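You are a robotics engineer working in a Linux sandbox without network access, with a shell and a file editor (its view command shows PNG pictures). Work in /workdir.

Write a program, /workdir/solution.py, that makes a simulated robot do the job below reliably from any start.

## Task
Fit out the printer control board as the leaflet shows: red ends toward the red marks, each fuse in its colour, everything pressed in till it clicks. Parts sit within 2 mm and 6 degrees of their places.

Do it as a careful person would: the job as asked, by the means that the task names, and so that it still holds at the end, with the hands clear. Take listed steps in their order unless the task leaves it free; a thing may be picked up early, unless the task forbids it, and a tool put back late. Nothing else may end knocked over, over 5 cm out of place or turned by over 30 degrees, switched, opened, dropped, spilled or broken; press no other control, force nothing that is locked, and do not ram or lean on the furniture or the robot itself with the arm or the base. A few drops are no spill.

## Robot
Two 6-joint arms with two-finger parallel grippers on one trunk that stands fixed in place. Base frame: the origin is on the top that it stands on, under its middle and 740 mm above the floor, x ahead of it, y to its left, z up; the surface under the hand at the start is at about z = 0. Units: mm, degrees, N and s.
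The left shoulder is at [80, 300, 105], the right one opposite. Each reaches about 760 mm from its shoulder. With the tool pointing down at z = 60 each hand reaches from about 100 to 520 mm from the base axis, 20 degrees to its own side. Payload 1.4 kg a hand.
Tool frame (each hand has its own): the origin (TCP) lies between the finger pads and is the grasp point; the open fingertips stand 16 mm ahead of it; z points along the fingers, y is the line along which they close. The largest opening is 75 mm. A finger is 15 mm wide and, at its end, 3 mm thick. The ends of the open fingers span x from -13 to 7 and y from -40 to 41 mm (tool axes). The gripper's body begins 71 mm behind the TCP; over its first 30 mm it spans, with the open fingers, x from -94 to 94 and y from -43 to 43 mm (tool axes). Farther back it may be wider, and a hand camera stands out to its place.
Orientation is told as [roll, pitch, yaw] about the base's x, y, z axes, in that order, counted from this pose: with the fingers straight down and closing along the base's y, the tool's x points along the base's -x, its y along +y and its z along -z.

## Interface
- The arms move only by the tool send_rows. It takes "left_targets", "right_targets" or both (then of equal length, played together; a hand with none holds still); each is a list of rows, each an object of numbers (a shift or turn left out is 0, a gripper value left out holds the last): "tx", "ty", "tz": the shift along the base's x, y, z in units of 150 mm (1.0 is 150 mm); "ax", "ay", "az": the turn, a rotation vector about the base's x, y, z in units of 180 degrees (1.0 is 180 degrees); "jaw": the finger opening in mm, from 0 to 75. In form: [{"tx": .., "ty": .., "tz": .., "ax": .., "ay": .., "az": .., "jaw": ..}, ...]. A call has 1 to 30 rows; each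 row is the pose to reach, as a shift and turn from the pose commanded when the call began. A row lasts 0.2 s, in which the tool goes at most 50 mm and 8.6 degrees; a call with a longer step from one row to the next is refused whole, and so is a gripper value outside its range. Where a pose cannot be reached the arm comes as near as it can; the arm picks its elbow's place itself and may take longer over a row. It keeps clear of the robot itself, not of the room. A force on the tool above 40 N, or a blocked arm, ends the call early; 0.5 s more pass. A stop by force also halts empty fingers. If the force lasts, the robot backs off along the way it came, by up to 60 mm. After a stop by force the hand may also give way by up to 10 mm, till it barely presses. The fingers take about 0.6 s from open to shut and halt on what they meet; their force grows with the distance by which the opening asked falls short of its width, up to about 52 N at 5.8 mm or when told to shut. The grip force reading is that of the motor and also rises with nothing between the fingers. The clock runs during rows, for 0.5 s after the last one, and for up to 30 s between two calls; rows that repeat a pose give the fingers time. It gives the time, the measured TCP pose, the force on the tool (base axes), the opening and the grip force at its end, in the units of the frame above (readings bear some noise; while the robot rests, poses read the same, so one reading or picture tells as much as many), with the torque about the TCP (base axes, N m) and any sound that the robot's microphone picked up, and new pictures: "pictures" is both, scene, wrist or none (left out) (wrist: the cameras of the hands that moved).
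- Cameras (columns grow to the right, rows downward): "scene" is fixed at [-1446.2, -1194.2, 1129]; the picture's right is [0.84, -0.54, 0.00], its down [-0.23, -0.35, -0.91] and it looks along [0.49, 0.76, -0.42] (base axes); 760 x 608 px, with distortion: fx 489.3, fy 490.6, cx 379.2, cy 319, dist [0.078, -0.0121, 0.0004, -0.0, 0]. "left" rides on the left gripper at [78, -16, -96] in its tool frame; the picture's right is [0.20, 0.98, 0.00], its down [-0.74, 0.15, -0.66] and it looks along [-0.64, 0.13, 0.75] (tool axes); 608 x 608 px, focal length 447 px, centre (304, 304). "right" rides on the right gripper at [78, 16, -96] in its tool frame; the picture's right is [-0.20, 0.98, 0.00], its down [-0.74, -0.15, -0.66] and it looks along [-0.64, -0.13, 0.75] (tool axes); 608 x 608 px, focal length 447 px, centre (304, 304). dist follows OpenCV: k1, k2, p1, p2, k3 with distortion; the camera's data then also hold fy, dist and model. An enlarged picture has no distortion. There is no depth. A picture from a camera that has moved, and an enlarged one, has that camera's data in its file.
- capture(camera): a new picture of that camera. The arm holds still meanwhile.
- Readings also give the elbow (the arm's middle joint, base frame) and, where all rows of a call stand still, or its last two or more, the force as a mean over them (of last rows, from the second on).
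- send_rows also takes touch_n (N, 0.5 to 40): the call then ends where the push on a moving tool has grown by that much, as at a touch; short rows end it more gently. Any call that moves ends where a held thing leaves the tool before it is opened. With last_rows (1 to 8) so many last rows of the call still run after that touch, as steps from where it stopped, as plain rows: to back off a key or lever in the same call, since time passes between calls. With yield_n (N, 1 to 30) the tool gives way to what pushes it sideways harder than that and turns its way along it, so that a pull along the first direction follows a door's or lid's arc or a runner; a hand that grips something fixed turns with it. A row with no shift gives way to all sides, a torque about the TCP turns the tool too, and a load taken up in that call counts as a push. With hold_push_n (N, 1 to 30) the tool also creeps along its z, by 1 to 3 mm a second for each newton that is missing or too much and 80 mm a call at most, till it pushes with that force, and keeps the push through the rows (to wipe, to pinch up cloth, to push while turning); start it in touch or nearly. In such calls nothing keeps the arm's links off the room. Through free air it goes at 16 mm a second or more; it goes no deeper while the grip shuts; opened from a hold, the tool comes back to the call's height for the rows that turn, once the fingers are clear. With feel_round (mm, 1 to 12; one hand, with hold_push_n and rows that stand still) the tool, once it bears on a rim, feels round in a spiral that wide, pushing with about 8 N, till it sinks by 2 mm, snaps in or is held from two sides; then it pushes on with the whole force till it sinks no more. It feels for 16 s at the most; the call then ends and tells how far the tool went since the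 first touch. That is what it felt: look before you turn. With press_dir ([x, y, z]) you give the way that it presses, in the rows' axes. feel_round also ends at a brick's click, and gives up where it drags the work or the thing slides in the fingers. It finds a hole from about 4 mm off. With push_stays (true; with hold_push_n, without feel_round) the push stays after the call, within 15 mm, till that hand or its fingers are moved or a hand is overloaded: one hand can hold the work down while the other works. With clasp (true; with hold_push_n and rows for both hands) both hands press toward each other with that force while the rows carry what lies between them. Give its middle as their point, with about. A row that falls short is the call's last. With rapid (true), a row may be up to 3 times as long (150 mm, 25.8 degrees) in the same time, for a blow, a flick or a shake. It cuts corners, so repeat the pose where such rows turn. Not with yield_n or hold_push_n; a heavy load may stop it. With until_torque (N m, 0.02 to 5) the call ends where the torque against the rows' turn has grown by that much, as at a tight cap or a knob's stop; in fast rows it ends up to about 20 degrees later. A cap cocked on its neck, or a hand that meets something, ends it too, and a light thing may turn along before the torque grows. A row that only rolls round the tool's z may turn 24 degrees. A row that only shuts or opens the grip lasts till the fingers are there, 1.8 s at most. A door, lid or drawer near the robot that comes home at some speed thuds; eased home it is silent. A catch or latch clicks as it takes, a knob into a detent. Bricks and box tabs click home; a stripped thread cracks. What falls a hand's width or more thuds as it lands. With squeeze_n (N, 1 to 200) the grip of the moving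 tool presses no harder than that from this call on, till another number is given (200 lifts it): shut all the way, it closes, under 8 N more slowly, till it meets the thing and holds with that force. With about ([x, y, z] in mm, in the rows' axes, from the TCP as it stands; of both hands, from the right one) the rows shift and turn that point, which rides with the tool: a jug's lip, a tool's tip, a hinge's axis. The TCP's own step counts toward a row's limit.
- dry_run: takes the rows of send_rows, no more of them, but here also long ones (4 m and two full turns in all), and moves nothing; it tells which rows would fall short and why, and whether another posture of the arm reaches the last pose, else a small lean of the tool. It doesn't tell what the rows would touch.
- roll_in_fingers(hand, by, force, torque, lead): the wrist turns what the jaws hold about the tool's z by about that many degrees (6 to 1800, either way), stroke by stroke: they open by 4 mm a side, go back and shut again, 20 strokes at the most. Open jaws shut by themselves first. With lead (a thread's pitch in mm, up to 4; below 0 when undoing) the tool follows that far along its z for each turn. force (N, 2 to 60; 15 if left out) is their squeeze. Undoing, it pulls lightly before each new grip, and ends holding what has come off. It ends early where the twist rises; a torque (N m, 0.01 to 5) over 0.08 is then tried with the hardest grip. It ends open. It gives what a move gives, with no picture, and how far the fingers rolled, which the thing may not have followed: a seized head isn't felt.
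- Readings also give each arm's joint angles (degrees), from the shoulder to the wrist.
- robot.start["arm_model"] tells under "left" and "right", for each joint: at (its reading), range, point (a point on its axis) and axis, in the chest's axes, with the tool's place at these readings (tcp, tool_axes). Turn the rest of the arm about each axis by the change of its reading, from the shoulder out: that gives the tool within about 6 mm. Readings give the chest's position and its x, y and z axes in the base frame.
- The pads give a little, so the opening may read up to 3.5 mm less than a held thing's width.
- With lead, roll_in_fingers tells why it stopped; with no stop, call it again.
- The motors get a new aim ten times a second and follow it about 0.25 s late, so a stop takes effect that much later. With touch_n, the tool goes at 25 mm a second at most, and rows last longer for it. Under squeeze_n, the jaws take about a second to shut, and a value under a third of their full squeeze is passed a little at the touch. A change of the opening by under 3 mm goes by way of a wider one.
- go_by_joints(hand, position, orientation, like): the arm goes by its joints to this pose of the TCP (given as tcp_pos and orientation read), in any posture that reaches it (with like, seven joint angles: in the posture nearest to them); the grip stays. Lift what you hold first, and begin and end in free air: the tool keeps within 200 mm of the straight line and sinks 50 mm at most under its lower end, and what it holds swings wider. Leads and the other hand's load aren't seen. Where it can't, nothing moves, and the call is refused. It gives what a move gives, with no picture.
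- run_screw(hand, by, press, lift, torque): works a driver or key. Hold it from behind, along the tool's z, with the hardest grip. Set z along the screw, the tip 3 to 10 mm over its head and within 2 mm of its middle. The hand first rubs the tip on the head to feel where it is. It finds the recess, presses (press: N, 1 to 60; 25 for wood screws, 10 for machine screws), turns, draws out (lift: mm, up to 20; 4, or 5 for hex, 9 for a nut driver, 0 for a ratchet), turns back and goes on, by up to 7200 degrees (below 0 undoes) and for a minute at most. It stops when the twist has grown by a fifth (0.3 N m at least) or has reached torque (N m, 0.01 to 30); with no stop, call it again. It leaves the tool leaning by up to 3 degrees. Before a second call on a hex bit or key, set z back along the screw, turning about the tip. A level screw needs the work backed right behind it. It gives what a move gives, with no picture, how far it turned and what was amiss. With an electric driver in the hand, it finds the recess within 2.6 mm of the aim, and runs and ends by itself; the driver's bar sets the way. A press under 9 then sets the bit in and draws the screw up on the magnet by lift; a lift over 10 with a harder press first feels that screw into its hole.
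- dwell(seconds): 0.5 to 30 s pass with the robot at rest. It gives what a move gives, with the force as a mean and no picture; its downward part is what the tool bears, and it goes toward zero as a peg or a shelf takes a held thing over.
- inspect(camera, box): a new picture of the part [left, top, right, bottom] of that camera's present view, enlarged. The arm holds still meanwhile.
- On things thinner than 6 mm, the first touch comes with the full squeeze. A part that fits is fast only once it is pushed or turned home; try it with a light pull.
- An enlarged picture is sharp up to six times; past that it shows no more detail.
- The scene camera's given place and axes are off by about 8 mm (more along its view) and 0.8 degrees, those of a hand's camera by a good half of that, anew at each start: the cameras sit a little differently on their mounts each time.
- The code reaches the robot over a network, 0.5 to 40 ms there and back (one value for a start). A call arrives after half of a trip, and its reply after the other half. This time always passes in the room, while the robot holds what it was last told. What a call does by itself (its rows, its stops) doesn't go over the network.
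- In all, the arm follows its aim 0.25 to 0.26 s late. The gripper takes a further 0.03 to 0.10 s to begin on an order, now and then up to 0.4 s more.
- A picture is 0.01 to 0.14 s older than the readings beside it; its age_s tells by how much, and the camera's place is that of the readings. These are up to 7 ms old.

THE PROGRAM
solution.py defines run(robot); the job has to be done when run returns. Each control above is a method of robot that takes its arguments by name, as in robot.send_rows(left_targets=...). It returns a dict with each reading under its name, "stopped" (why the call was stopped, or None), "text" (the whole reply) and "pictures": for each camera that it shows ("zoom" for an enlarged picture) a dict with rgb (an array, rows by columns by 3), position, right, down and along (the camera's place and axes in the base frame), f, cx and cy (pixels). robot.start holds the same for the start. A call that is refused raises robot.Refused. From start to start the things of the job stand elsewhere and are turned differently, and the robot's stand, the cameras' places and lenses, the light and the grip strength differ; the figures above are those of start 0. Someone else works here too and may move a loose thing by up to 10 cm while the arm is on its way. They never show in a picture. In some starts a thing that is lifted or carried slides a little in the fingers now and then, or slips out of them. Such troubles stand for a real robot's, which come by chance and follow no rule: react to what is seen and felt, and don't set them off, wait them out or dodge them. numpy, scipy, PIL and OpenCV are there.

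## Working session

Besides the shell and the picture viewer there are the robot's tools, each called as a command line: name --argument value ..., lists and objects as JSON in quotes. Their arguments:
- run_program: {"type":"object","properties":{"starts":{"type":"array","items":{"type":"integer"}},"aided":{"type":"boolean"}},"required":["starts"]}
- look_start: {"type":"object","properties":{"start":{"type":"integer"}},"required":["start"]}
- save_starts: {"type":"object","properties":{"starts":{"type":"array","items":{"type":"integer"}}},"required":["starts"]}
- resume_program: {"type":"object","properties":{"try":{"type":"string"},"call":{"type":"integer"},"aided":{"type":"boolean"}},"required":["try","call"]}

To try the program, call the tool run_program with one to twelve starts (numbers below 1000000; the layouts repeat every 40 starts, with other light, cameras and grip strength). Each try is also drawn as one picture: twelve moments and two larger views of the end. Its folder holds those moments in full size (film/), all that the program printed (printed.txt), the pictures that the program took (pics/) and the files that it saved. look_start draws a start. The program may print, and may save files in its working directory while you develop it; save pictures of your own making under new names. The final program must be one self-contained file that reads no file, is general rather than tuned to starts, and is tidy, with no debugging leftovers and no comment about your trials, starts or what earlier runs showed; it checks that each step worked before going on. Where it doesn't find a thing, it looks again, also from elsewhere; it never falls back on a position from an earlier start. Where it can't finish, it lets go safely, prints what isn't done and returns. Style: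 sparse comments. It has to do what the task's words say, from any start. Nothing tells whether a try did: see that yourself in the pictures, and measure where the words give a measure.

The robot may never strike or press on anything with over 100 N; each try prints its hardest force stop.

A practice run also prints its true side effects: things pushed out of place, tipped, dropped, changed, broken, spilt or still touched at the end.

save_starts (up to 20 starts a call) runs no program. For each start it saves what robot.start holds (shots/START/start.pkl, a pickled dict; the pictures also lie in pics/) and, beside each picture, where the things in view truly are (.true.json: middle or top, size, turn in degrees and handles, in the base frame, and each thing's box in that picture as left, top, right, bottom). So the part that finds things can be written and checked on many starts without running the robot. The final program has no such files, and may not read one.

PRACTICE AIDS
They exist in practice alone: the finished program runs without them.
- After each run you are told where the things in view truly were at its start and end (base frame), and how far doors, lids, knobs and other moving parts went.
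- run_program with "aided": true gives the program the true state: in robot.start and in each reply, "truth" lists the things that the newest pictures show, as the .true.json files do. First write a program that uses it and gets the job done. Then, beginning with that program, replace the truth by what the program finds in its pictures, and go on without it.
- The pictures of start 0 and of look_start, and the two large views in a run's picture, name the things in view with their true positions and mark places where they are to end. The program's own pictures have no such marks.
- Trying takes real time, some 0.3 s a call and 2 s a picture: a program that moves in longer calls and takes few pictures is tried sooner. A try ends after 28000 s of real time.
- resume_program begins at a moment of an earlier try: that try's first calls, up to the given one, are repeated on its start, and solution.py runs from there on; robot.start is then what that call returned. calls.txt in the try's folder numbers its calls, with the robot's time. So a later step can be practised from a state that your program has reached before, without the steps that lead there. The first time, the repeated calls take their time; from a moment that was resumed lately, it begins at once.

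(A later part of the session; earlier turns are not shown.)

View /tmp/m.png

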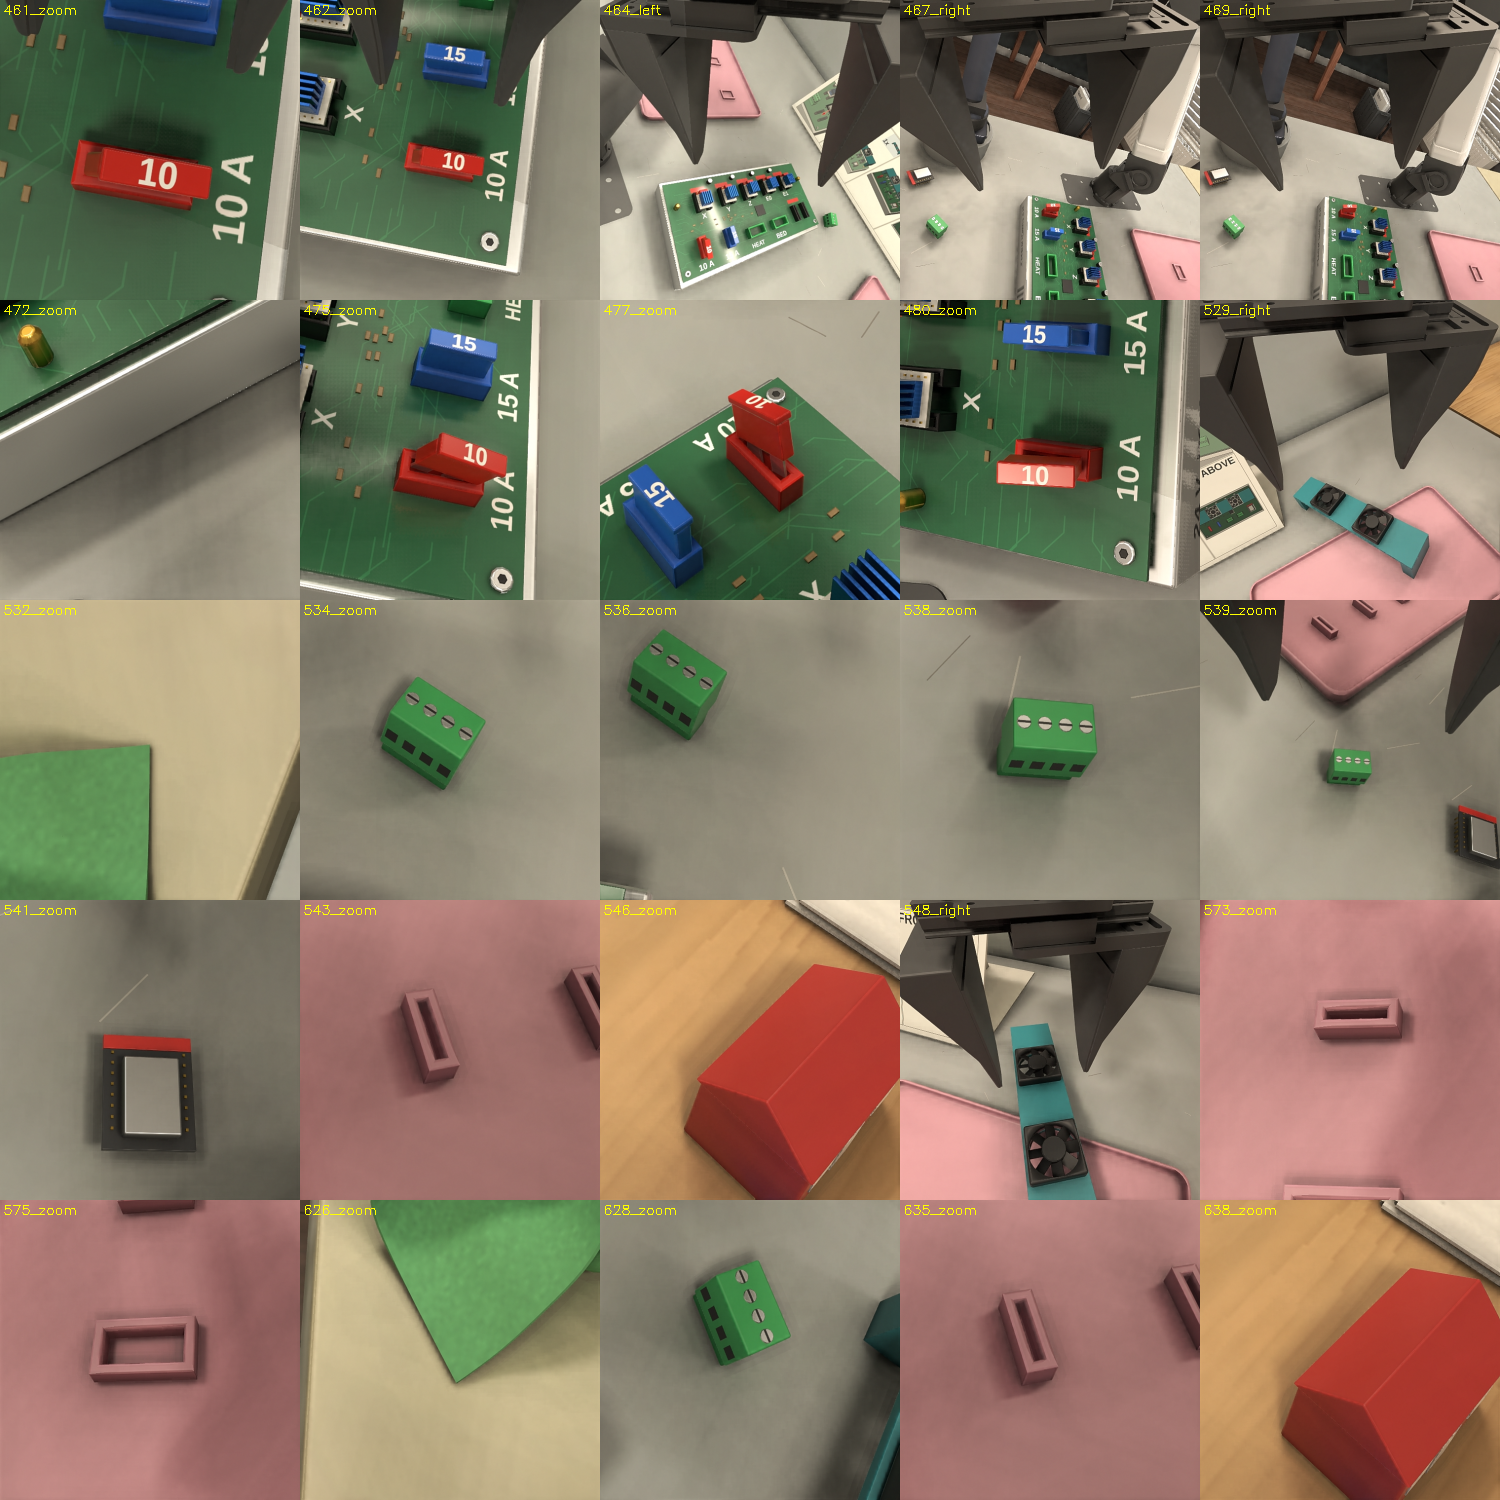

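View /tmp/m2.png

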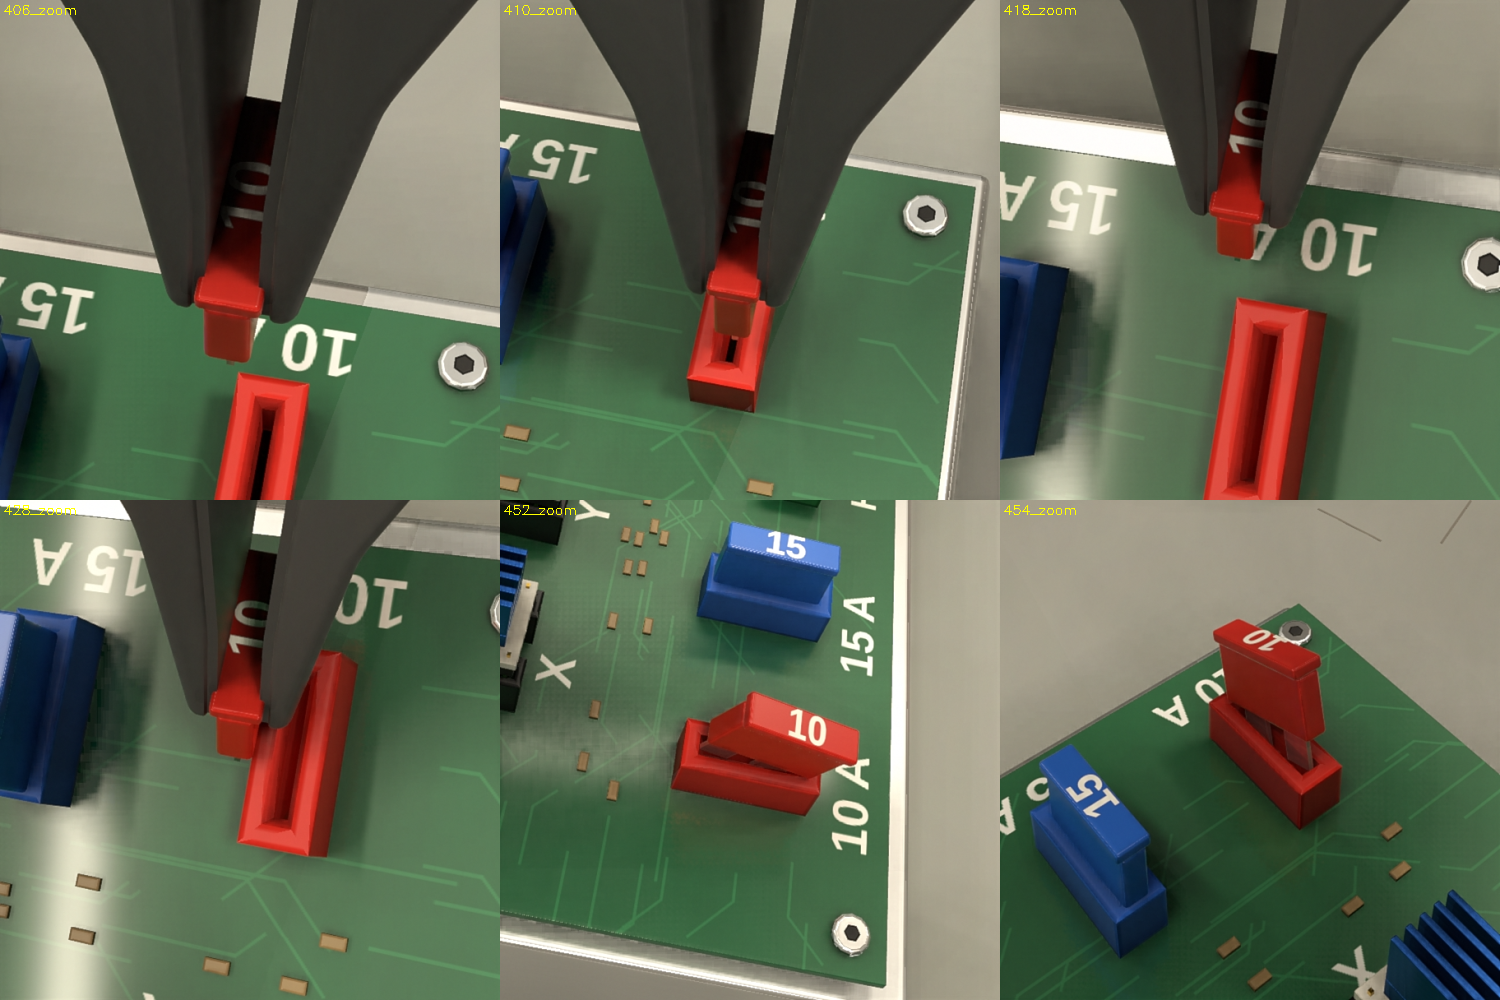

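```bash
cd /workdir; cat dev/replay.py; cat dev/dbg.py; cat src/c_parts.py; for k in 404_zoom 406_zoom 407_left 410_zoom 418_zoom 428_zoom; do cat runs/050_start434/pics/$k.json; echo; done
```

```text
from lib import *
class Diverged(BaseException): pass
class Replay:
    replay=True
    def __init__(s,d,stop=10**9):
        s.d=d; s.R=[]; s.stop=stop
        with open(d+'/replies.pkl','rb') as f:
            try:
                while True: s.R.append(pickle.load(f))
            except EOFError: pass
        F=sorted(glob.glob(d+'/pics/*.png'),key=lambda f:int(f.split('/')[-1].split('_')[0]))[3:]
        s.files=dict(zip([i for i,(n,k,r) in enumerate(s.R) if i and r['pictures']],F))
        s.i=0; s.start=s.get(0)
    def get(s,i):
        r=copy.deepcopy(s.R[i][2])
        for c,p in r['pictures'].items():
            p['rgb']=cv2.imread(s.files[i] if i else f'{s.d}/pics/000_{c}.png')[...,::-1].copy()
        return r
    def __getattr__(s,name):
        def call(**k):
            s.i+=1
            if s.i>=len(s.R) or s.i>s.stop or s.R[s.i][0]!=name: raise Diverged(s.i)
            return s.get(s.i)
        return call
class Moment:
    '''job(i): the job as it was just before call i+1; pic(i): the picture of call i'''
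    def __init__(s,name):
        s.d=glob.glob('/workdir/runs/'+name)[0]; s.R=Replay(s.d); s.S={}
        with open(s.d+'/states.pkl','rb') as f:
            try:
                while True: i,st=pickle.load(f); s.S[i]=st
            except (EOFError,pickle.UnpicklingError): pass
        s.j=Job(s.R)
    def job(s,i):
        restore(s.j,s.S[i])
        for a in s.j.arms:
            k=i
            while a.name+'_tcp_pos' not in s.R.R[k][2]: k-=1
            a.read(s.R.R[k][2])
        return s.j
    def pic(s,i):
        j=s.job(i-1); n,k,r=s.R.R[i]; return Picture(list(s.R.get(i)['pictures'].values())[0],j.arms[k['camera']=='right'])
def overlay(pic,shape,T):
    im=pic.rgb[...,::-1].copy(); e=shape.edges(pic.back@T,pic); im[pic.hidden>0]//=2
    if len(e[0]):
        for p in pic.pixel(apply(T,e[0])): cv2.circle(im,tuple((p*16).astype(int).tolist()),16,(0,255,255),-1,cv2.LINE_AA,4)
    return im
if __name__=='__main__':
    d=glob.glob('/workdir/runs/'+sys.argv[1]+'*')[0]; o='/tmp/rp'+sys.argv[1]; os.makedirs(o,exist_ok=True); os.chdir(o)
    try: run(Replay(d,int(sys.argv[2]) if sys.argv[2:] else 10**9))
    except Diverged as e: print('diverged',e)


import pickle, time, os
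np.set_printoptions(precision=1, suppress=True, linewidth=250)
CALLS = [0, 0.0]
LOGF = []
def fmt(x):
    if isinstance(x, (float, np.floating)): return '%.2f' % x
    if isinstance(x, (list, tuple)): return '(' + ' '.join(map(fmt, x)) + ')'
    return ' '.join(str(x).split())[:400]
def log(*a, show=None):
    if not LOGF: LOGF.append(open('log.txt', 'w'))
    print(CALLS[0], 't%.0f' % CALLS[1], 'c%.0f' % time.process_time(), *map(fmt, a), file=LOGF[0], flush=True)
    if show:
        pic, shape, T = show
        im = pic.rgb[..., ::-1].copy(); e = shape.edges(pic.back @ T, pic)
        if len(e[0]):
            for p in pic.pixel(apply(T, e[0])):
                cv2.circle(im, tuple((p * 16).astype(int).tolist()), 16, (0, 255, 255), -1, cv2.LINE_AA, 4)
        cv2.imwrite('o%04d_%s.jpg' % (CALLS[0], a[0]), im)
JOB = []
def snapshot(job):
    w, n = job.world, job.kinds.index
    return dict(arms=[(a.seat, a.errors, a.balance, a.held and (n(a.held.kind), a.held.grip, a.held.T)) for a in job.arms], middles=[a.middles for a in job.arms], board=w.board, leaflet=w.leaflet, trays=w.trays,
                things=[(t.point, t.colours, t.kind and n(t.kind), t.sight and tuple(t.sight), t.trays) for t in w.things], seated=[(n(k), T) for k, T in w.seated])
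def restore(job, s):
    w = job.world
    for a, (seat, errors, balance, held) in zip(job.arms, s['arms']):
        a.seat, a.balance = seat, balance; a.adjust(errors); a.held = held and Held(job.kinds[held[0]], *held[1:])
    for a, m in zip(job.arms, s.get('middles', [[0.0], [0.0]])): a.middles = list(m)
    w.board, w.leaflet, w.trays, w.things = s['board'], s['leaflet'], s['trays'], []
    for p, c, k, sight, *more in s['things']:
        t = Thing(p, c); w.things.append(t); t.trays = more[0] if more else []
        if k is not None: t.seen(job.kinds[k], Sight(*sight))
    w.set_seated([(job.kinds[k], T) for k, T in s['seated']])
class Recorder:
    def __init__(s, robot):
        s.robot, s.start, s.Refused = robot, robot.start, getattr(robot, 'Refused', KeyboardInterrupt)
        s.f = None if type(robot).__name__ == 'Replay' else open('replies.pkl', 'wb')
        s.g = open('states.pkl', 'wb')
        s.keep('start', {}, robot.start)
    def keep(s, name, k, r):
        if s.f:
            r = dict(r); r['pictures'] = {c: {a: b for a, b in p.items() if a != 'rgb'} for c, p in (r.get('pictures') or {}).items()}
            pickle.dump((name, k, r), s.f); s.f.flush()
    def __getattr__(s, name):
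        def call(**k):
            if JOB: pickle.dump((CALLS[0], snapshot(JOB[0])), s.g); s.g.flush()
            r = getattr(s.robot, name)(**k); CALLS[0] += 1; CALLS[1] = r.get('clock', CALLS[1]); s.keep(name, k, r)
            h = [l for l in r.get('text', '').split('\n') if l.startswith('heard')] + re.findall(r'row \d+: .*degrees', r.get('text', ''))
            if h or (r.get('stopped') and 'as much as was asked' not in r['stopped']): log('  !', h, (r.get('stopped') or '')[:160])
            return r
        return call
def go_on(job):
    job.finish(); return True
def crashed(e):
    import traceback
    if not isinstance(e, Setback): traceback.print_exc(); print('SETBACK CRASH', traceback.format_exc(), file=LOGF[0], flush=True)


# ---------------------------------------------------------------- the board and its parts
# A part's origin lies under the middle of its pins, its red end toward +y. The board's lies on the table.

PCB = 39.6
LEAN = np.radians(63)  # of the leaflet
SIDES = (-1, 1)


def pins(x, z0=0.0, height=6.0):
    return [box(GOLD, (0.6, 0.6, height), z0, s * x, (k - 3.5) * 2.54) for s in SIDES for k in range(8)]


def driver_boxes():
    return ([box(PALE, (15.3, 17.0, 1.6), 8.4, y=-1.65), box(RED, (15.5, 3.5, 1.8), 8.3, y=8.6, bevel=0.1),
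             box(RED, (9.0, 3.6, 5.4), 10.0, y=8.6, bevel=0.4), box(BLUE, (10.3, 14.0, 3.2), 10.0, y=-1.0, bevel=0.1)]
            + [box(BLUE, (0.95, 14.0, 8.8), 13.2, k * 2.34, -1.0, 0.15) for k in range(-2, 3)]
            + [box(DARK, (2.4, 20.2, 2.4), 6.0, s * 6.35) for s in SIDES] + pins(6.35))


def fuse_boxes(colour):
    return ([box(colour, (5.0, 19.1, 2.0), 17.0, bevel=0.4), box(colour, (3.9, 18.9, 10.5), 6.5, bevel=0.5)]
            + [box(PALE, (0.8, 5.15, 6.5), 0.0, y=s * 4.65) for s in SIDES])


def terminal_boxes():
    return ([box(GREEN, (20.3, 13.0, 15.0), 8.0, bevel=0.6), box(GREEN, (19.7, 7.6, 8.0), 0.0, bevel=0.3)]
            + [box(DARK, (3.2, 0.1, 4.0), 12.0, (k - 1.5) * 5.08, s * 6.52) for k in range(4) for s in SIDES]
            + [box(PALE, (3.1, 3.1, 0.1), 23.0, (k - 1.5) * 5.08) for k in range(4)])


def module_boxes():
    return ([box(DARK, (22.4, 23.4, 1.6), 8.4, y=-1.7), box(RED, (22.6, 3.5, 1.8), 8.3, y=11.75),
             box(DARK, (13.2, 18.0, 3.9), 10.0, y=-2.0, bevel=0.3),  # the can's sides mirror the dark board
             box(PALE, (13.2, 18.0, 0.7), 13.9, y=-2.0, bevel=0.3)]
            + [box(DARK, (2.5, 20.3, 2.4), 6.0, s * 9.0) for s in SIDES] + pins(9.0))


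def bridge_boxes():
    return ([box(TEAL, (206, 44, 4), 30, bevel=0.2)]
            + [box(TEAL, (14, 44, 30), 0, s * 96, bevel=0.2) for s in SIDES]
            + [box(DARK, (40, 40, 10), 34, s * 40, bevel=1.5) for s in SIDES])


def board_boxes():
    boxes = [box(GREEN, (210, 104, 1.6), PCB - 1.6), box(DARK, (14, 14, 1.6), PCB, 11, -7),
             box(RED, (8.1, 22.1, 8.5), PCB, -78, -27, 0.2), box(BLUE, (8.1, 22.1, 8.5), PCB, -46, -27, 0.2)]
    for x, y, half, mark, ahead in [(k * 33, 22, 6.35, 18, 16.5) for k in range(-2, 3)] + [(74, -26, 9, 22, 18.6)]:
        boxes += [box(DARK, (5.2, 23.2, 8.5), PCB, x + s * half, y, 0.1) for s in SIDES]
        boxes += [box(RED, (mark, 5.6, 0.1), PCB, x, y + ahead)]
    boxes += [box(GREEN, (24.5, 12.5, 8.5), PCB, x, -30, 0.2) for x in (-8, 31)]
    boxes += [box(GOLD, (6, 6, 13), PCB, s * 96, 22, 2.9) for s in SIDES]
    return boxes + [box(NONE, (6, 6, 7), PCB, (k - 1.5) * 33, 45) for k in range(4)]
{"position": [279.0, 135.7, 184.7], "right": [0.4596, -0.6444, 0.6111], "down": [-0.8881, -0.3328, 0.317], "along": [-0.0009, -0.6885, -0.7253], "f": 2060.3, "cx": 382.3, "cy": 460.6, "age_s": 0.112}
{"position": [142.3, 187.8, 231.6], "right": [0.9957, 0.0889, 0.027], "down": [0.0683, -0.8964, 0.4379], "along": [0.0631, -0.4341, -0.8987], "f": 2029.6, "cx": 376.6, "cy": 458.3, "age_s": 0.115}
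{"position": [142.3, 187.8, 231.7], "right": [0.9957, 0.0889, 0.0272], "down": [0.0681, -0.8963, 0.4382], "along": [0.0633, -0.4344, -0.8985], "f": 447.3, "cx": 304.0, "cy": 304.0, "age_s": 0.095}
{"position": [141.4, 193.4, 198.8], "right": [0.9941, 0.1071, 0.0158], "down": [0.0897, -0.8962, 0.4346], "along": [0.0607, -0.4306, -0.9006], "f": 1581.2, "cx": 360.6, "cy": 424.2, "age_s": 0.118}
{"position": [109.1, 125.4, 190.0], "right": [0.9494, 0.063, 0.3077], "down": [0.0075, -0.984, 0.1783], "along": [0.314, -0.1669, -0.9347], "f": 1599.8, "cx": 357.6, "cy": 522.2, "age_s": 0.108}
{"position": [110.8, 145.5, 192.4], "right": [0.95, 0.0535, 0.3078], "down": [0.0011, -0.9858, 0.1682], "along": [0.3124, -0.1594, -0.9365], "f": 1599.8, "cx": 357.6, "cy": 522.2, "age_s": 0.102}
```

```bash
cd /workdir; cat src/b_fit.py; cat src/g_grip.py
```

```text
# ---------------------------------------------------------------- fitting box models to pictures

NONE, RED, BLUE, GREEN, TEAL, DARK, PALE, GOLD, PINK = range(9)
Sight = namedtuple("Sight", "T spread found")  # a pose, its covariance, and the share of the edges that were found
SIGNS = np.array(list(itertools.product((-1.0, 1.0), repeat=3)))


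def box(colour, size, z0, x=0.0, y=0.0, bevel=0.0):
    return (x, y, z0 + size[2] / 2, size[0] / 2, size[1] / 2, size[2] / 2, colour, bevel)


class Shape:
    """A rigid thing made of coloured boxes, with sample points along its edges."""

    def __init__(self, boxes, step):
        self.boxes = b = np.array(boxes, float)
        self.mid, self.half, self.colour = b[:, :3], b[:, 3:6], b[:, 6].astype(int)
        self.corners = self.mid[:, None] + self.half[:, None] * SIGNS
        self.low, self.high = self.corners.min((0, 1)), self.corners.max((0, 1))
        self.centre = (self.low + self.high) / 2
        self.radius = float(np.linalg.norm(self.corners - self.centre, axis=2).max())
        rows = []
        for k, (mid, half) in enumerate(zip(self.mid, self.half)):
            for a in range(3):
                n = max(int(2 * half[a] / step - 0.3), 0)
                e, e1, e2 = np.roll(np.eye(3), -a, 0)
                for s1, s2, i in itertools.product((-1, 1), (-1, 1), range(n)):
                    p = mid + half * (s1 * e1 + s2 * e2 + e * (2 * (i + 1) / (n + 1) - 1))
                    rows.append([*p, *e, *(s1 * e1), *(s2 * e2), k, b[k, 7]])
        rows = np.array(rows)
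        self.point, self.along, self.n1, self.n2 = (rows[:, i:i + 3] for i in (0, 3, 6, 9))
        self.owner, self.bevel = rows[:, 12].astype(int), rows[:, 13]

    def cast(self, eye, points):
        """First box, face and distance on the rays from eye through points."""
        d = unit(points - eye).astype(np.float32).T
        d[d == 0] = 1e-9
        mid = (self.mid - eye).astype(np.float32).T[:, None] / d[..., None]
        half = self.half.astype(np.float32).T[:, None] / np.abs(d)[..., None]
        near = mid - half
        t = near.max(0)
        t[(t > (mid + half).min(0)) | (t < 0)] = np.inf
        first, n = t.argmin(1), np.arange(len(points))
        return np.where(np.isfinite(t[n, first]), first, -1), near[:, n, first].argmax(0), t[n, first]

    def edges(self, T, pic):
        """The edge samples in view when T poses the shape in the camera: place, axes, both colours and worth."""
        eye = inv(T)[:3, 3]
        v = eye - self.point
        f1, f2 = (v * self.n1).sum(1) > 0, (v * self.n2).sum(1) > 0
        i = np.flatnonzero((f1 | f2) & pic.sees(pic.project(apply(T, self.point))))
        v, outline, diagonal = v[i], (f1 ^ f2)[i], self.n1[i] + self.n2[i]
        out = unit(np.cross(self.along[i], v))
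        out *= np.sign((out * diagonal).sum(1) + 1e-9)[:, None]
        dist = np.linalg.norm(v, axis=1)
        b_in, f_in, t_in = self.cast(eye, self.point[i] - 0.12 * out)
        b_out, f_out, t_out = self.cast(eye, self.point[i] + 0.12 * out)
        c_in, c_out = self.colour[b_in], np.where(b_out < 0, NONE, self.colour[b_out])
        ok = (b_in == self.owner[i]) & (np.abs(t_in - dist) < 1.0) & (t_out > dist - 1.0)
        ok &= ~((c_in == c_out) & (f_in == f_out) & (t_out < dist + 1.0)) & (c_in != NONE)
        points = self.point[i] + self.bevel[i, None] * (np.where(outline[:, None], out, diagonal * 0.707) - diagonal)
        rows = np.arange(len(i))  # a face seen at a glancing angle mirrors its surroundings
        facing = np.maximum(np.abs(v[rows, f_in]), np.abs(v[rows, f_out]) * (b_out >= 0)) / dist
        worth = (0.15 + 0.85 * ramp(facing, 0.2, 0.45)) * (c_in != c_out)
        return [a[ok] for a in (points, self.along[i], out, c_in, c_out, worth)]

    def draw(self, T, project, size):
        """Picture of the shape's colours when T poses it in the camera."""
        image = np.zeros((size, size), np.uint8)
        uv = np.round(project(apply(T, self.corners)) * 16).clip(-1e6, 1e6).astype(np.int32)
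        d = inv(T)[:3, 3] - self.mid
        between = self.mid[:, None] - self.mid[None]
        apart = np.abs(between) > self.half[:, None] + self.half[None] - 0.15
        ahead = np.sign(between) * np.sign(d)[None] * (np.abs(d) > self.half)[None] > 0
        covers = (apart & ahead).any(2) & ~(apart & ~ahead & ahead.transpose(1, 0, 2)).any(2)
        covers &= ~covers.T
        below = covers.sum(1) - ranks(np.linalg.norm(d, axis=1))
        for _ in self.mid:
            k = int(below.argmin())
            below -= covers[:, k]
            below[k] = np.inf
            cv2.fillConvexPoly(image, cv2.convexHull(uv[k]), int(self.colour[k]) or PINK + 1, 8, 4)
        return image


def ranks(values):
    return np.argsort(np.argsort(values)) / len(values)


def ramp(x, a, b):
    return np.clip((x - a) / (b - a), 0, 1)


def colour_maps(rgb):
    """How well each pixel fits each colour, from 0 to 255."""
    h, s, v = cv2.split(cv2.cvtColor(rgb / 255, cv2.COLOR_RGB2HSV))
    lit = ramp(v * s, 0.04, 0.10)

    def hue(mid, width, pale, rich):
        off = np.abs(h - mid)
        return ramp(np.minimum(off, 360 - off), width + 8, width) * ramp(s, pale, rich) * lit

    maps = {NONE: 0 * h, RED: hue(2, 7, 0.35, 0.50), BLUE: hue(223, 14, 0.25, 0.42), GREEN: hue(136, 24, 0.16, 0.30),
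            TEAL: hue(188, 14, 0.18, 0.32), GOLD: hue(36, 14, 0.45, 0.60)}
    maps[PINK] = hue(343, 12, 0.10, 0.17) * (1 - maps[RED])
    plain = 1 - np.max(list(maps.values()), 0)
    maps[DARK], maps[PALE] = ramp(v, 0.42, 0.28) * plain, ramp(v, 0.25, 0.40) * plain
    return np.array([(255 * maps[c]).astype(np.uint8) for c in sorted(maps)])


def sample(image, uv):
    uv = uv.astype(np.float32)
    return cv2.remap(image, uv[..., 0], uv[..., 1], cv2.INTER_LINEAR, borderMode=cv2.BORDER_REPLICATE)


def match_edges(edges, T, pic, reach, fine):
    """Search across each edge for its place in the picture: by colour, or finely by contrast too."""
    if not fine:
        edges = [a[edges[3] != edges[4]] for a in edges]
    points, along, out, c_in, c_out, worth = edges
    if len(points) < 8:
        return None
    uv = pic.project(apply(T, points))
    along = unit(pic.project(apply(T, points + 0.1 * along)) - uv)
    normal = along[:, ::-1] * [1, -1]
    normal *= np.sign(((pic.project(apply(T, points + 0.1 * out)) - uv) * normal).sum(1))[:, None]
    n, w = 8, 3
    pitch = max(reach / n, 0.4 if fine else 0.6)
    line = uv[:, None] + (np.arange(-n - w, n + w + 1) * pitch)[:, None] * normal[:, None]
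    line = line.clip(0, pic.size - 1)
    stack = pic.maps.reshape(-1, pic.size)
    p_in, p_out = (sample(stack, line + c[:, None, None] * [0, pic.size]) / 255 for c in (c_in, c_out))
    p_out = np.where((c_out == NONE)[:, None], 1 - p_in, p_out)

    def sides(a):
        c = np.cumsum(np.concatenate([a[:, :1] * 0, a], 1), 1)
        return (c[:, w:-w - 1] - c[:, :-2 * w - 1]) / w, (c[:, 2 * w + 1:] - c[:, w + 1:-w]) / w

    before, after = sides(p_in - p_out)
    curve = score = (before - after) / 2
    if fine:
        rgb = sum(sample(pic.smooth, line + k * along[:, None]) for k in (-1.5, 0, 1.5)) / 3
        k, end = max(1, int(round(0.8 / pitch))), line.shape[1] - w
        curve = np.linalg.norm(rgb[:, w + k:end + k] - rgb[:, w - k:end - k], axis=2)
        likely = np.where((c_in == c_out)[:, None], 0.5 * np.minimum(*sides(p_in)), ramp(score, -0.05, 0.25))
        metal = (c_in == PALE) & (c_out == NONE)
        likely[metal] = np.maximum(likely[metal], 0.5)
        peak = np.zeros(curve.shape, bool)
        peak[:, 1:-1] = (curve[:, 1:-1] >= curve[:, :-2]) & (curve[:, 1:-1] > curve[:, 2:])
        score = peak * likely * curve / (curve + 25) * (curve > 6)
    rows = np.arange(len(points))
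    best = (score * (1 - 0.5 * (np.arange(-n, n + 1) / n) ** 2))[:, 1:-1].argmax(1) + 1
    a, b, c = (curve[rows, best + k] for k in (-1, 0, 1))
    offset = (best - n + np.clip(0.5 * (c - a) / np.maximum(2 * b - a - c, 1e-6), -0.5, 0.5)) * pitch
    weight = score[rows, best]
    return points, normal, uv + offset[:, None] * normal, weight * (weight > (0.08 if fine else 0.2)), worth


def offset(T, other, centre):
    """Shift of the centre and turn that lead from T to other, in T's axes."""
    d = inv(T) @ other
    return np.r_[apply(d, centre) - centre, rotvec(d[:3, :3])]


def fit(shape, T, pics, reaches, prior, spread):
    """Refine a shape's pose in pictures; prior and spread are the pose expected and its covariance.

    Edges are sought within each of the reaches (mm), the last two times finely."""
    found, known = 0.0, np.linalg.inv(spread)
    info = known
    for step, reach in enumerate(reaches):
        left = len(reaches) - step
        if step == 0 or left in (2, 4):
            edges = [shape.edges(pic.back @ T, pic) for pic in pics]
        matches = []
        for pic, seen in zip(pics, edges):
            local = pic.back @ T
            pixels = max(reach * pic.f / max(apply(local, shape.centre)[2], 60.0), 2.5)
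            match = match_edges(seen, local, pic, pixels, left <= 2)
            if match:
                matches.append((pic, pic.back, pixels, *match))
        if not matches:
            return Sight(T, spread, 0.0)
        for cut in (0.8, 0.5, 0.35, 0.3):
            info, pull, hits, misses = known.copy(), known @ offset(T, prior, shape.centre), 0, 5
            for pic, back, pixels, points, normal, target, weight, worth in matches:
                local = back @ T
                p = apply(local, points)
                r = ((target - pic.project(p)) * normal).sum(1)
                g = np.c_[normal, -(normal * p[:, :2]).sum(1) / p[:, 2]] * (pic.f / p[:, 2:]) @ local[:3, :3]
                J = np.c_[g, np.radians(np.cross(points - shape.centre, g))]
                w = weight / (1 + (r / (cut * pixels)) ** 2) ** 2 / (0.5 + (0.3 * pixels) ** 2) * 0.25
                info += J.T @ (J * w[:, None])
                pull += J.T @ (w * r)
                hit = (weight > 0) & (np.abs(r) < 0.45 * pixels)
                hits, misses = hits + np.count_nonzero(worth[hit]), misses + worth[~hit].sum()
            found, x = hits / (hits + misses), np.linalg.solve(info, pull)
            T = T @ shifted(turned(np.eye(4), rot(x[3:]), shape.centre), x[:3])
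    return Sight(T, np.linalg.inv(info), found)


def clearest(sights):
    return max(sights, key=lambda sight: sight.found)


class Patch:
    """A shrunken part of a picture round a point, in which poses of a shape are scored by their colours."""
    GAIN = {RED: 2.0, BLUE: 1.5, GREEN: 1.0, TEAL: 1.0, DARK: 0.7, PALE: 0.15, GOLD: 0.5}

    def __init__(self, pic, shape, point, slack):
        self.pic, self.shape, self.back, self.T = pic, shape, pic.back, pic.T
        p = apply(self.back, point)
        self.middle = pic.project(p)
        self.side = 56 if shape.radius < 50 else 130
        reach = shape.radius * (1.1 if shape.radius < 50 else 1.35)
        self.scale = self.side / (2 * reach * pic.f / max(p[2], 60))
        self.pitch = 2 * reach / self.side
        self.slack = int(np.ceil(slack / self.pitch))
        size = self.side + 2 * self.slack
        M = np.c_[np.eye(2) * self.scale, (size - 1) / 2 - self.middle * self.scale]

        def shrink(a):
            blur = 2 * int(0.5 / self.scale) + 1
            return cv2.warpAffine(cv2.blur(a, (blur, blur)), M, (size, size)).astype(np.float32) / 255

        self.seen = shrink(255 * (pic.hidden == 0).astype(np.uint8))
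        self.gain = {c: (shrink(pic.maps[c]) * (self.GAIN[c] + 0.8) - 0.8) * self.seen
                     for c in set(shape.colour) & set(self.GAIN)}

    def slide(self, T):
        """Best shift of the posed shape across the view: score, its share of the most possible, pose."""
        pic, side = self.pic, self.side
        image = self.shape.draw(self.back @ T, lambda p: (pic.project(p) - self.middle) * self.scale + (side - 1) / 2,
                                side)
        masks = {c: (image == c).astype(np.float32) for c in self.gain}
        total = sum(cv2.matchTemplate(self.gain[c], masks[c], cv2.TM_CCORR) for c in masks)
        v, u = np.unravel_index(total.argmax(), total.shape)
        most = sum(self.GAIN[c] * (self.seen[v:v + side, u:u + side] * masks[c]).sum() for c in masks)
        R = turn_onto(pic.ray(self.middle), pic.ray(self.middle + (np.array([u, v]) - self.slack) / self.scale))
        return total[v, u] * self.pitch ** 2, total[v, u] / (most + 1.0), self.T @ pose(R) @ self.back @ T


# ---------------------------------------------------------------- clearances and grips
# A solid is six outward planes. Spheres are rows of x, y, z and radius.

def block(low, high):
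    return np.c_[np.vstack([np.eye(3), -np.eye(3)]), np.r_[-np.array(high, float), low]]


def blocks(boxes, T=np.eye(4), spare=0.0):
    """The solids of posed boxes, with some mm to spare at their sides."""
    more = np.array([spare, spare, 0]) @ np.abs(T[:3, :3])
    return [block(b[:3] - b[3:6] - more, b[:3] + b[3:6] + more) @ inv(T) for b in np.array(boxes, float)]


def distances(points, solids):
    planes = np.array(solids, np.float32).transpose(1, 0, 2).reshape(-1, 4)
    d = planes[:, :3] @ points.reshape(-1, 3).T.astype(np.float32) + planes[:, 3:]
    return d.reshape(6, len(solids), points.size // 3).max(0)


def clearance(spheres, solids, enough=40.0):
    """For each set of spheres, its least distance from the solids."""
    solids, least = np.array(solids), []
    for part in np.array_split(spheres, len(spheres) // 24 + 1):
        low, high = part[..., :3].min((0, 1), initial=1e4), part[..., :3].max((0, 1), initial=-1e4)
        nearest = solids[..., :3] @ (low + high) / 2 + solids[..., 3] - np.abs(solids[..., :3]) @ (high - low) / 2
        near = nearest.max(1) < enough + spheres[..., 3].max(initial=0)
        if len(part) and near.any():
            least += list((distances(part[..., :3], solids[near]).min(0).reshape(len(part), -1) - part[..., 3]).min(1))
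        else:
            least += [enough] * len(part)
    return np.minimum(least, enough)


def hand_cover():
    """Spheres over the shut hand, each with the side to which it opens."""
    rows = []
    for z in (16, 14.5, 10, 5, -1, -8, -16, -25, -35, -45, -54, -62):
        x0, x1, inner, outer = (np.interp(-z, -FINGER[:, 0], FINGER[:, k]) for k in range(1, 5))
        places = [(x, outer) for x in np.linspace(x0, x1, int((x1 - x0) / (9 - 0.17 * z)) + 2)]
        rows += [[x, s * y, z, 0.05 * (16 - z), s] for s in SIDES for x, y in places + [(x0, inner), (x1, inner)]]
    rows += [[x, y, -88, 22, 0] for x in (-78, -44, -10) for y in (-36, -12, 12, 36)]
    rows += [[82, s * 14, -104, 28, 0] for s in SIDES] + [[40, 0, -118, 26, 0]]
    return np.array(rows + [[-44, 0, z, 40, 0] for z in (-125, -165)])


COVER = hand_cover()
BETWEEN = np.array([[x, 0, 14.5, 0, s] for x in FINGER[1, 1:3] for s in np.linspace(-0.75, 0.75, 7)])


def hand_spheres(T, opening, load=np.zeros((0, 5))):
    """The spheres of the hand and its load, for tool poses with their openings."""
    cover = np.vstack([COVER, load])
    local = cover[:, :3] + (np.ones(len(T)) * opening)[:, None, None] / 2 * cover[:, 4:] * Y
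    points = local @ T[:, :3, :3].transpose(0, 2, 1) + T[:, None, :3, 3]
    return np.concatenate([points, np.broadcast_to(cover[:, 3:4], points.shape[:2] + (1,))], 2)


def link_spheres(places):
    """The spheres of wrist and forearm, for rows of joint places."""
    points = np.array([[0, 0, 0, 1], [0, 0, 1, 0], [0, 0.25, 0.75, 0], [0, 0.5, 0.5, 0]]) @ places
    return np.concatenate([points, np.full(points.shape[:2] + (1,), 45.0)], 2)


def hand_solids(T, least, most):
    """The room that a hand takes while its opening lies between two values."""
    solids = [block((-97, -55, -102), (10, 55, -64)), block((30, -38, -130), (108, 38, -80)),
              block((-80, -36, -215), (30, 36, -100))]
    for s, (a, b) in itertools.product(SIDES, zip(FINGER, FINGER[1:])):
        planes = [[0, 0, 1, -a[0]], [0, 0, -1, b[0]]]
        for k, normal, base in ((1, -X, 0), (2, X, 0), (3, -s * Y, least / 2), (4, s * Y, most / 2)):
            sign = (-1) ** k
            slope = sign * (b[k] - a[k]) / (b[0] - a[0])
            planes.append(np.r_[normal - slope * Z, slope * a[0] - sign * (a[k] + base)] / np.hypot(1, slope))
        solids.append(np.array(planes))
    return [solid @ inv(T) for solid in solids]


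def grips_at(tip, way, across):
    """Tool poses that close along an axis with the fingertips reaching a point, at various leans."""
    corners = np.array([[x, 0, z] for z, x0, x1, _, _ in FINGER[:2] for x in (x0, x1)])
    for lean, s in itertools.product((0, 12, -12, 24, -24, 36, -36, 46, -46), SIDES):
        R = rot(lean * across) @ frame(np.cross(s * across, way), s * across, way)
        depth = corners @ R.T @ way
        weight = np.exp(depth / 2.5)
        lead = R @ (weight @ corners / weight.sum())
        yield lean, pose(R, tip - lead - way * (depth.max() - lead @ way))


class Kind:
    """A kind of part: its shape, its seats on the board, and the grips that hold it.

    A site is: where the fingertips reach, the way they point, the axis and the width they close
    on, how much it is disliked, and whether it is so shallow that the tips go down to the table."""

    def __init__(self, name, boxes, colour, seats, lift, depth, symmetric, rests, sites):
        self.name, self.colour, self.depth, self.symmetric, self.rests = name, colour, depth, symmetric, rests
        self.boxes = [b for b in boxes if b[6] != GOLD]
        self.large = max(b[3] for b in boxes) > 50
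        self.shape = shape = Shape(boxes, 2.0 if self.large else 0.7)
        self.reaches = (9, 6, 4, 3, 2, 1.2) if self.large else (2.5, 2, 1.5, 1, 0.6)
        self.bounds = [(*shape.centre, *(shape.high - shape.low) / 2)]
        self.seats = [pose(p=(x, y, PCB + lift)) for x, y in seats]
        self.turns = [np.eye(4), pose(rot(180 * Z))][:1 + symmetric]
        rows = [(G, width, dislike + (lean / 30) ** 2 * (1.2 if shallow else 0.4), shallow)
                for tip, way, across, width, dislike, shallow in sites
                for lean, G in grips_at(np.array(tip, float), way, across)]
        grips, widths, costs, shallow = map(np.array, zip(*rows))
        ok = clearance(hand_spheres(grips, widths) * [1, 1, 1, 0], blocks(self.boxes)) > -0.3
        self.grips, self.widths, self.costs, self.shallow = grips[ok], widths[ok], costs[ok], shallow[ok]
        self.gapes = np.maximum(self.widths + 8, [self.span(grip) + 7 for grip in self.grips])

    def span(self, grip):
        """How wide the part is between the fingers and just past their tips."""
        x, y, z = apply(inv(grip), self.shape.point).T
        return 2 * np.abs(y[(np.abs(x) < 8) & (z < 18.5)]).max(initial=0)

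    def alike(self, g):
        """Which grips are much like one of them."""
        return (self.widths == self.widths[g]) & (self.grips[:, :3, 2] @ self.grips[g, :3, 2] > 0.95)

    def passing(self, grip, width):
        """How awkward it is to pass the part from a grip to each grip of the other hand."""
        cost = np.full(len(self.grips), np.inf)
        some = self.grips[:, :3, 2] @ grip[:3, 2] < 0.45
        grips, widths, giver = self.grips[some], self.widths[some], hand_solids(grip, width, width + 6)
        room = np.minimum(*(clearance(hand_spheres(grips, widths + more), giver) for more in (0, 9)))
        cost[some] = np.where(room > 1.0, 4 * ramp(room, 4, 1) + self.costs[some], np.inf)
        return cost

    @cached_property
    def passes(self):
        return np.array([self.passing(grip, width) for grip, width in zip(self.grips, self.widths)])


def both(*sites):
    """Sites together with their images under a half turn about z."""
    half = np.array([-1, -1, 1])
    return list(sites) + [(tip * half, way * half, *rest) for tip, way, *rest in sites]


def make_kinds():
    driver = [((0, -1, 12.7), -Z, X, 10.3, 0, False), ((0, -1, 15.5), -Z, X, 10.3, 0.7, False),
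              ((0, 1.2, 11.8), -Z, Y, 18.4, 0.7, False),
              ((0, 0, 13), Z, Y, 20.6, 1, False), ((0, 0, 11), Z, X, 15.5, 1, False)]
    driver += [((-s, 1.2, 17.8), -s * X, Y, 18.4, 0.8, False) for s in SIDES]
    driver += both(((-2, 0, 8), -X, Y, 20.6, 0.5, False), ((-1, 0, 12.5), -X, Y, 20.6, 1, False),
                   ((0, -2, 7), -Y, X, 15.5, 1, False),
                   ((-2, 0, 11), -X, Z, 22, 4, False), ((0, -2, 11), -Y, Z, 22, 4, False))
    fuse = [((0, 0, 11.5), -Z, X, 5, 0, False), ((0, 0, 14.5), -Z, X, 5, 0.7, False),
            ((0, 0, 11.5), -Z, Y, 19.1, 1, False), ((0, 0, 12), Z, Y, 19.1, 1, False), ((0, 0, 12), Z, X, 5, 1, False)]
    fuse += both(((-1, 0, 7), -X, Y, 19.1, 0, True), ((-1, 0, 12), -X, Y, 19.1, 0.3, True),
                 ((0, 0, 6), -Y, X, 5, 1, False), ((0, 0, 12), -Y, X, 5, 1, False))
    terminal = [((0, 0, z), -Z, axis, width, cost + (z > 15) / 2, False)
                for z in (13, 17) for axis, width, cost in ((Y, 13.1, 0), (X, 20.3, 0.3))]
    terminal += [((0, 0, 15), Z, Y, 13.1, 1, False), ((0, 0, 15), Z, X, 20.3, 1, False)]
    terminal += both(((0, -2, 9), -Y, X, 20.3, 0.5, False), ((-2, 0, 9), -X, Y, 13.1, 0.5, False),
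                     ((0, -2, 11.5), -Y, Z, 23.1, 3, False), ((-2, 0, 11.5), -X, Z, 23.1, 3, False))
    module = [((0, 0, 6.9), -Z, Y, 27, 0, False), ((0, -2, 11.2), -Z, X, 13.2, 0.8, False),
              ((0, 0, 7.2), -Z, X, 22.6, 1.8, False),
              ((0, 0, 12), Z, X, 22.6, 1, False), ((0, 0, 12), Z, Y, 27, 1, False)]
    module += both(((0, 0, 7), -X, Y, 27, 1, False), ((0, 0, 7), -Y, X, 22.6, 1, False),
                   ((0, 0, 7.3), -X, Z, 14.6, 4, False), ((0, 0, 7.3), -Y, Z, 14.6, 4, False))
    bridge = [((0, 0, 20), -Z, Y, 44, 0, False)]
    bridge += both(((70, 0, 42), Z, Y, 44, 3, False),
                   ((74, 0, 32), -Y, Z, 4, 3, False), ((-74, 0, 32), -Y, Z, 4, 3, False))
    return [Kind("stepper driver", driver_boxes(), BLUE, [(k * 33, 22) for k in range(-2, 3)], 2.5, 6, False,
                 [-Z, unit(0.2 * Z + X), unit(0.2 * Z - X)], driver),
            Kind("blue fuse", fuse_boxes(BLUE), BLUE, [(-46, -27)], 2, 6.5, True, [X, -X], fuse),
            Kind("red fuse", fuse_boxes(RED), RED, [(-78, -27)], 2, 6.5, True, [X, -X], fuse),
            Kind("terminal block", terminal_boxes(), GREEN, [(-8, -30), (31, -30)], 0.5, 8, True,
                 [-Z, Y, -Y], terminal),
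            Kind("wireless module", module_boxes(), RED, [(74, -26)], 1.5, 7, False, [-Z], module),
            Kind("fan bridge", bridge_boxes(), TEAL, [(0, 22)], 0, 12, True, [-Z], bridge)]
```

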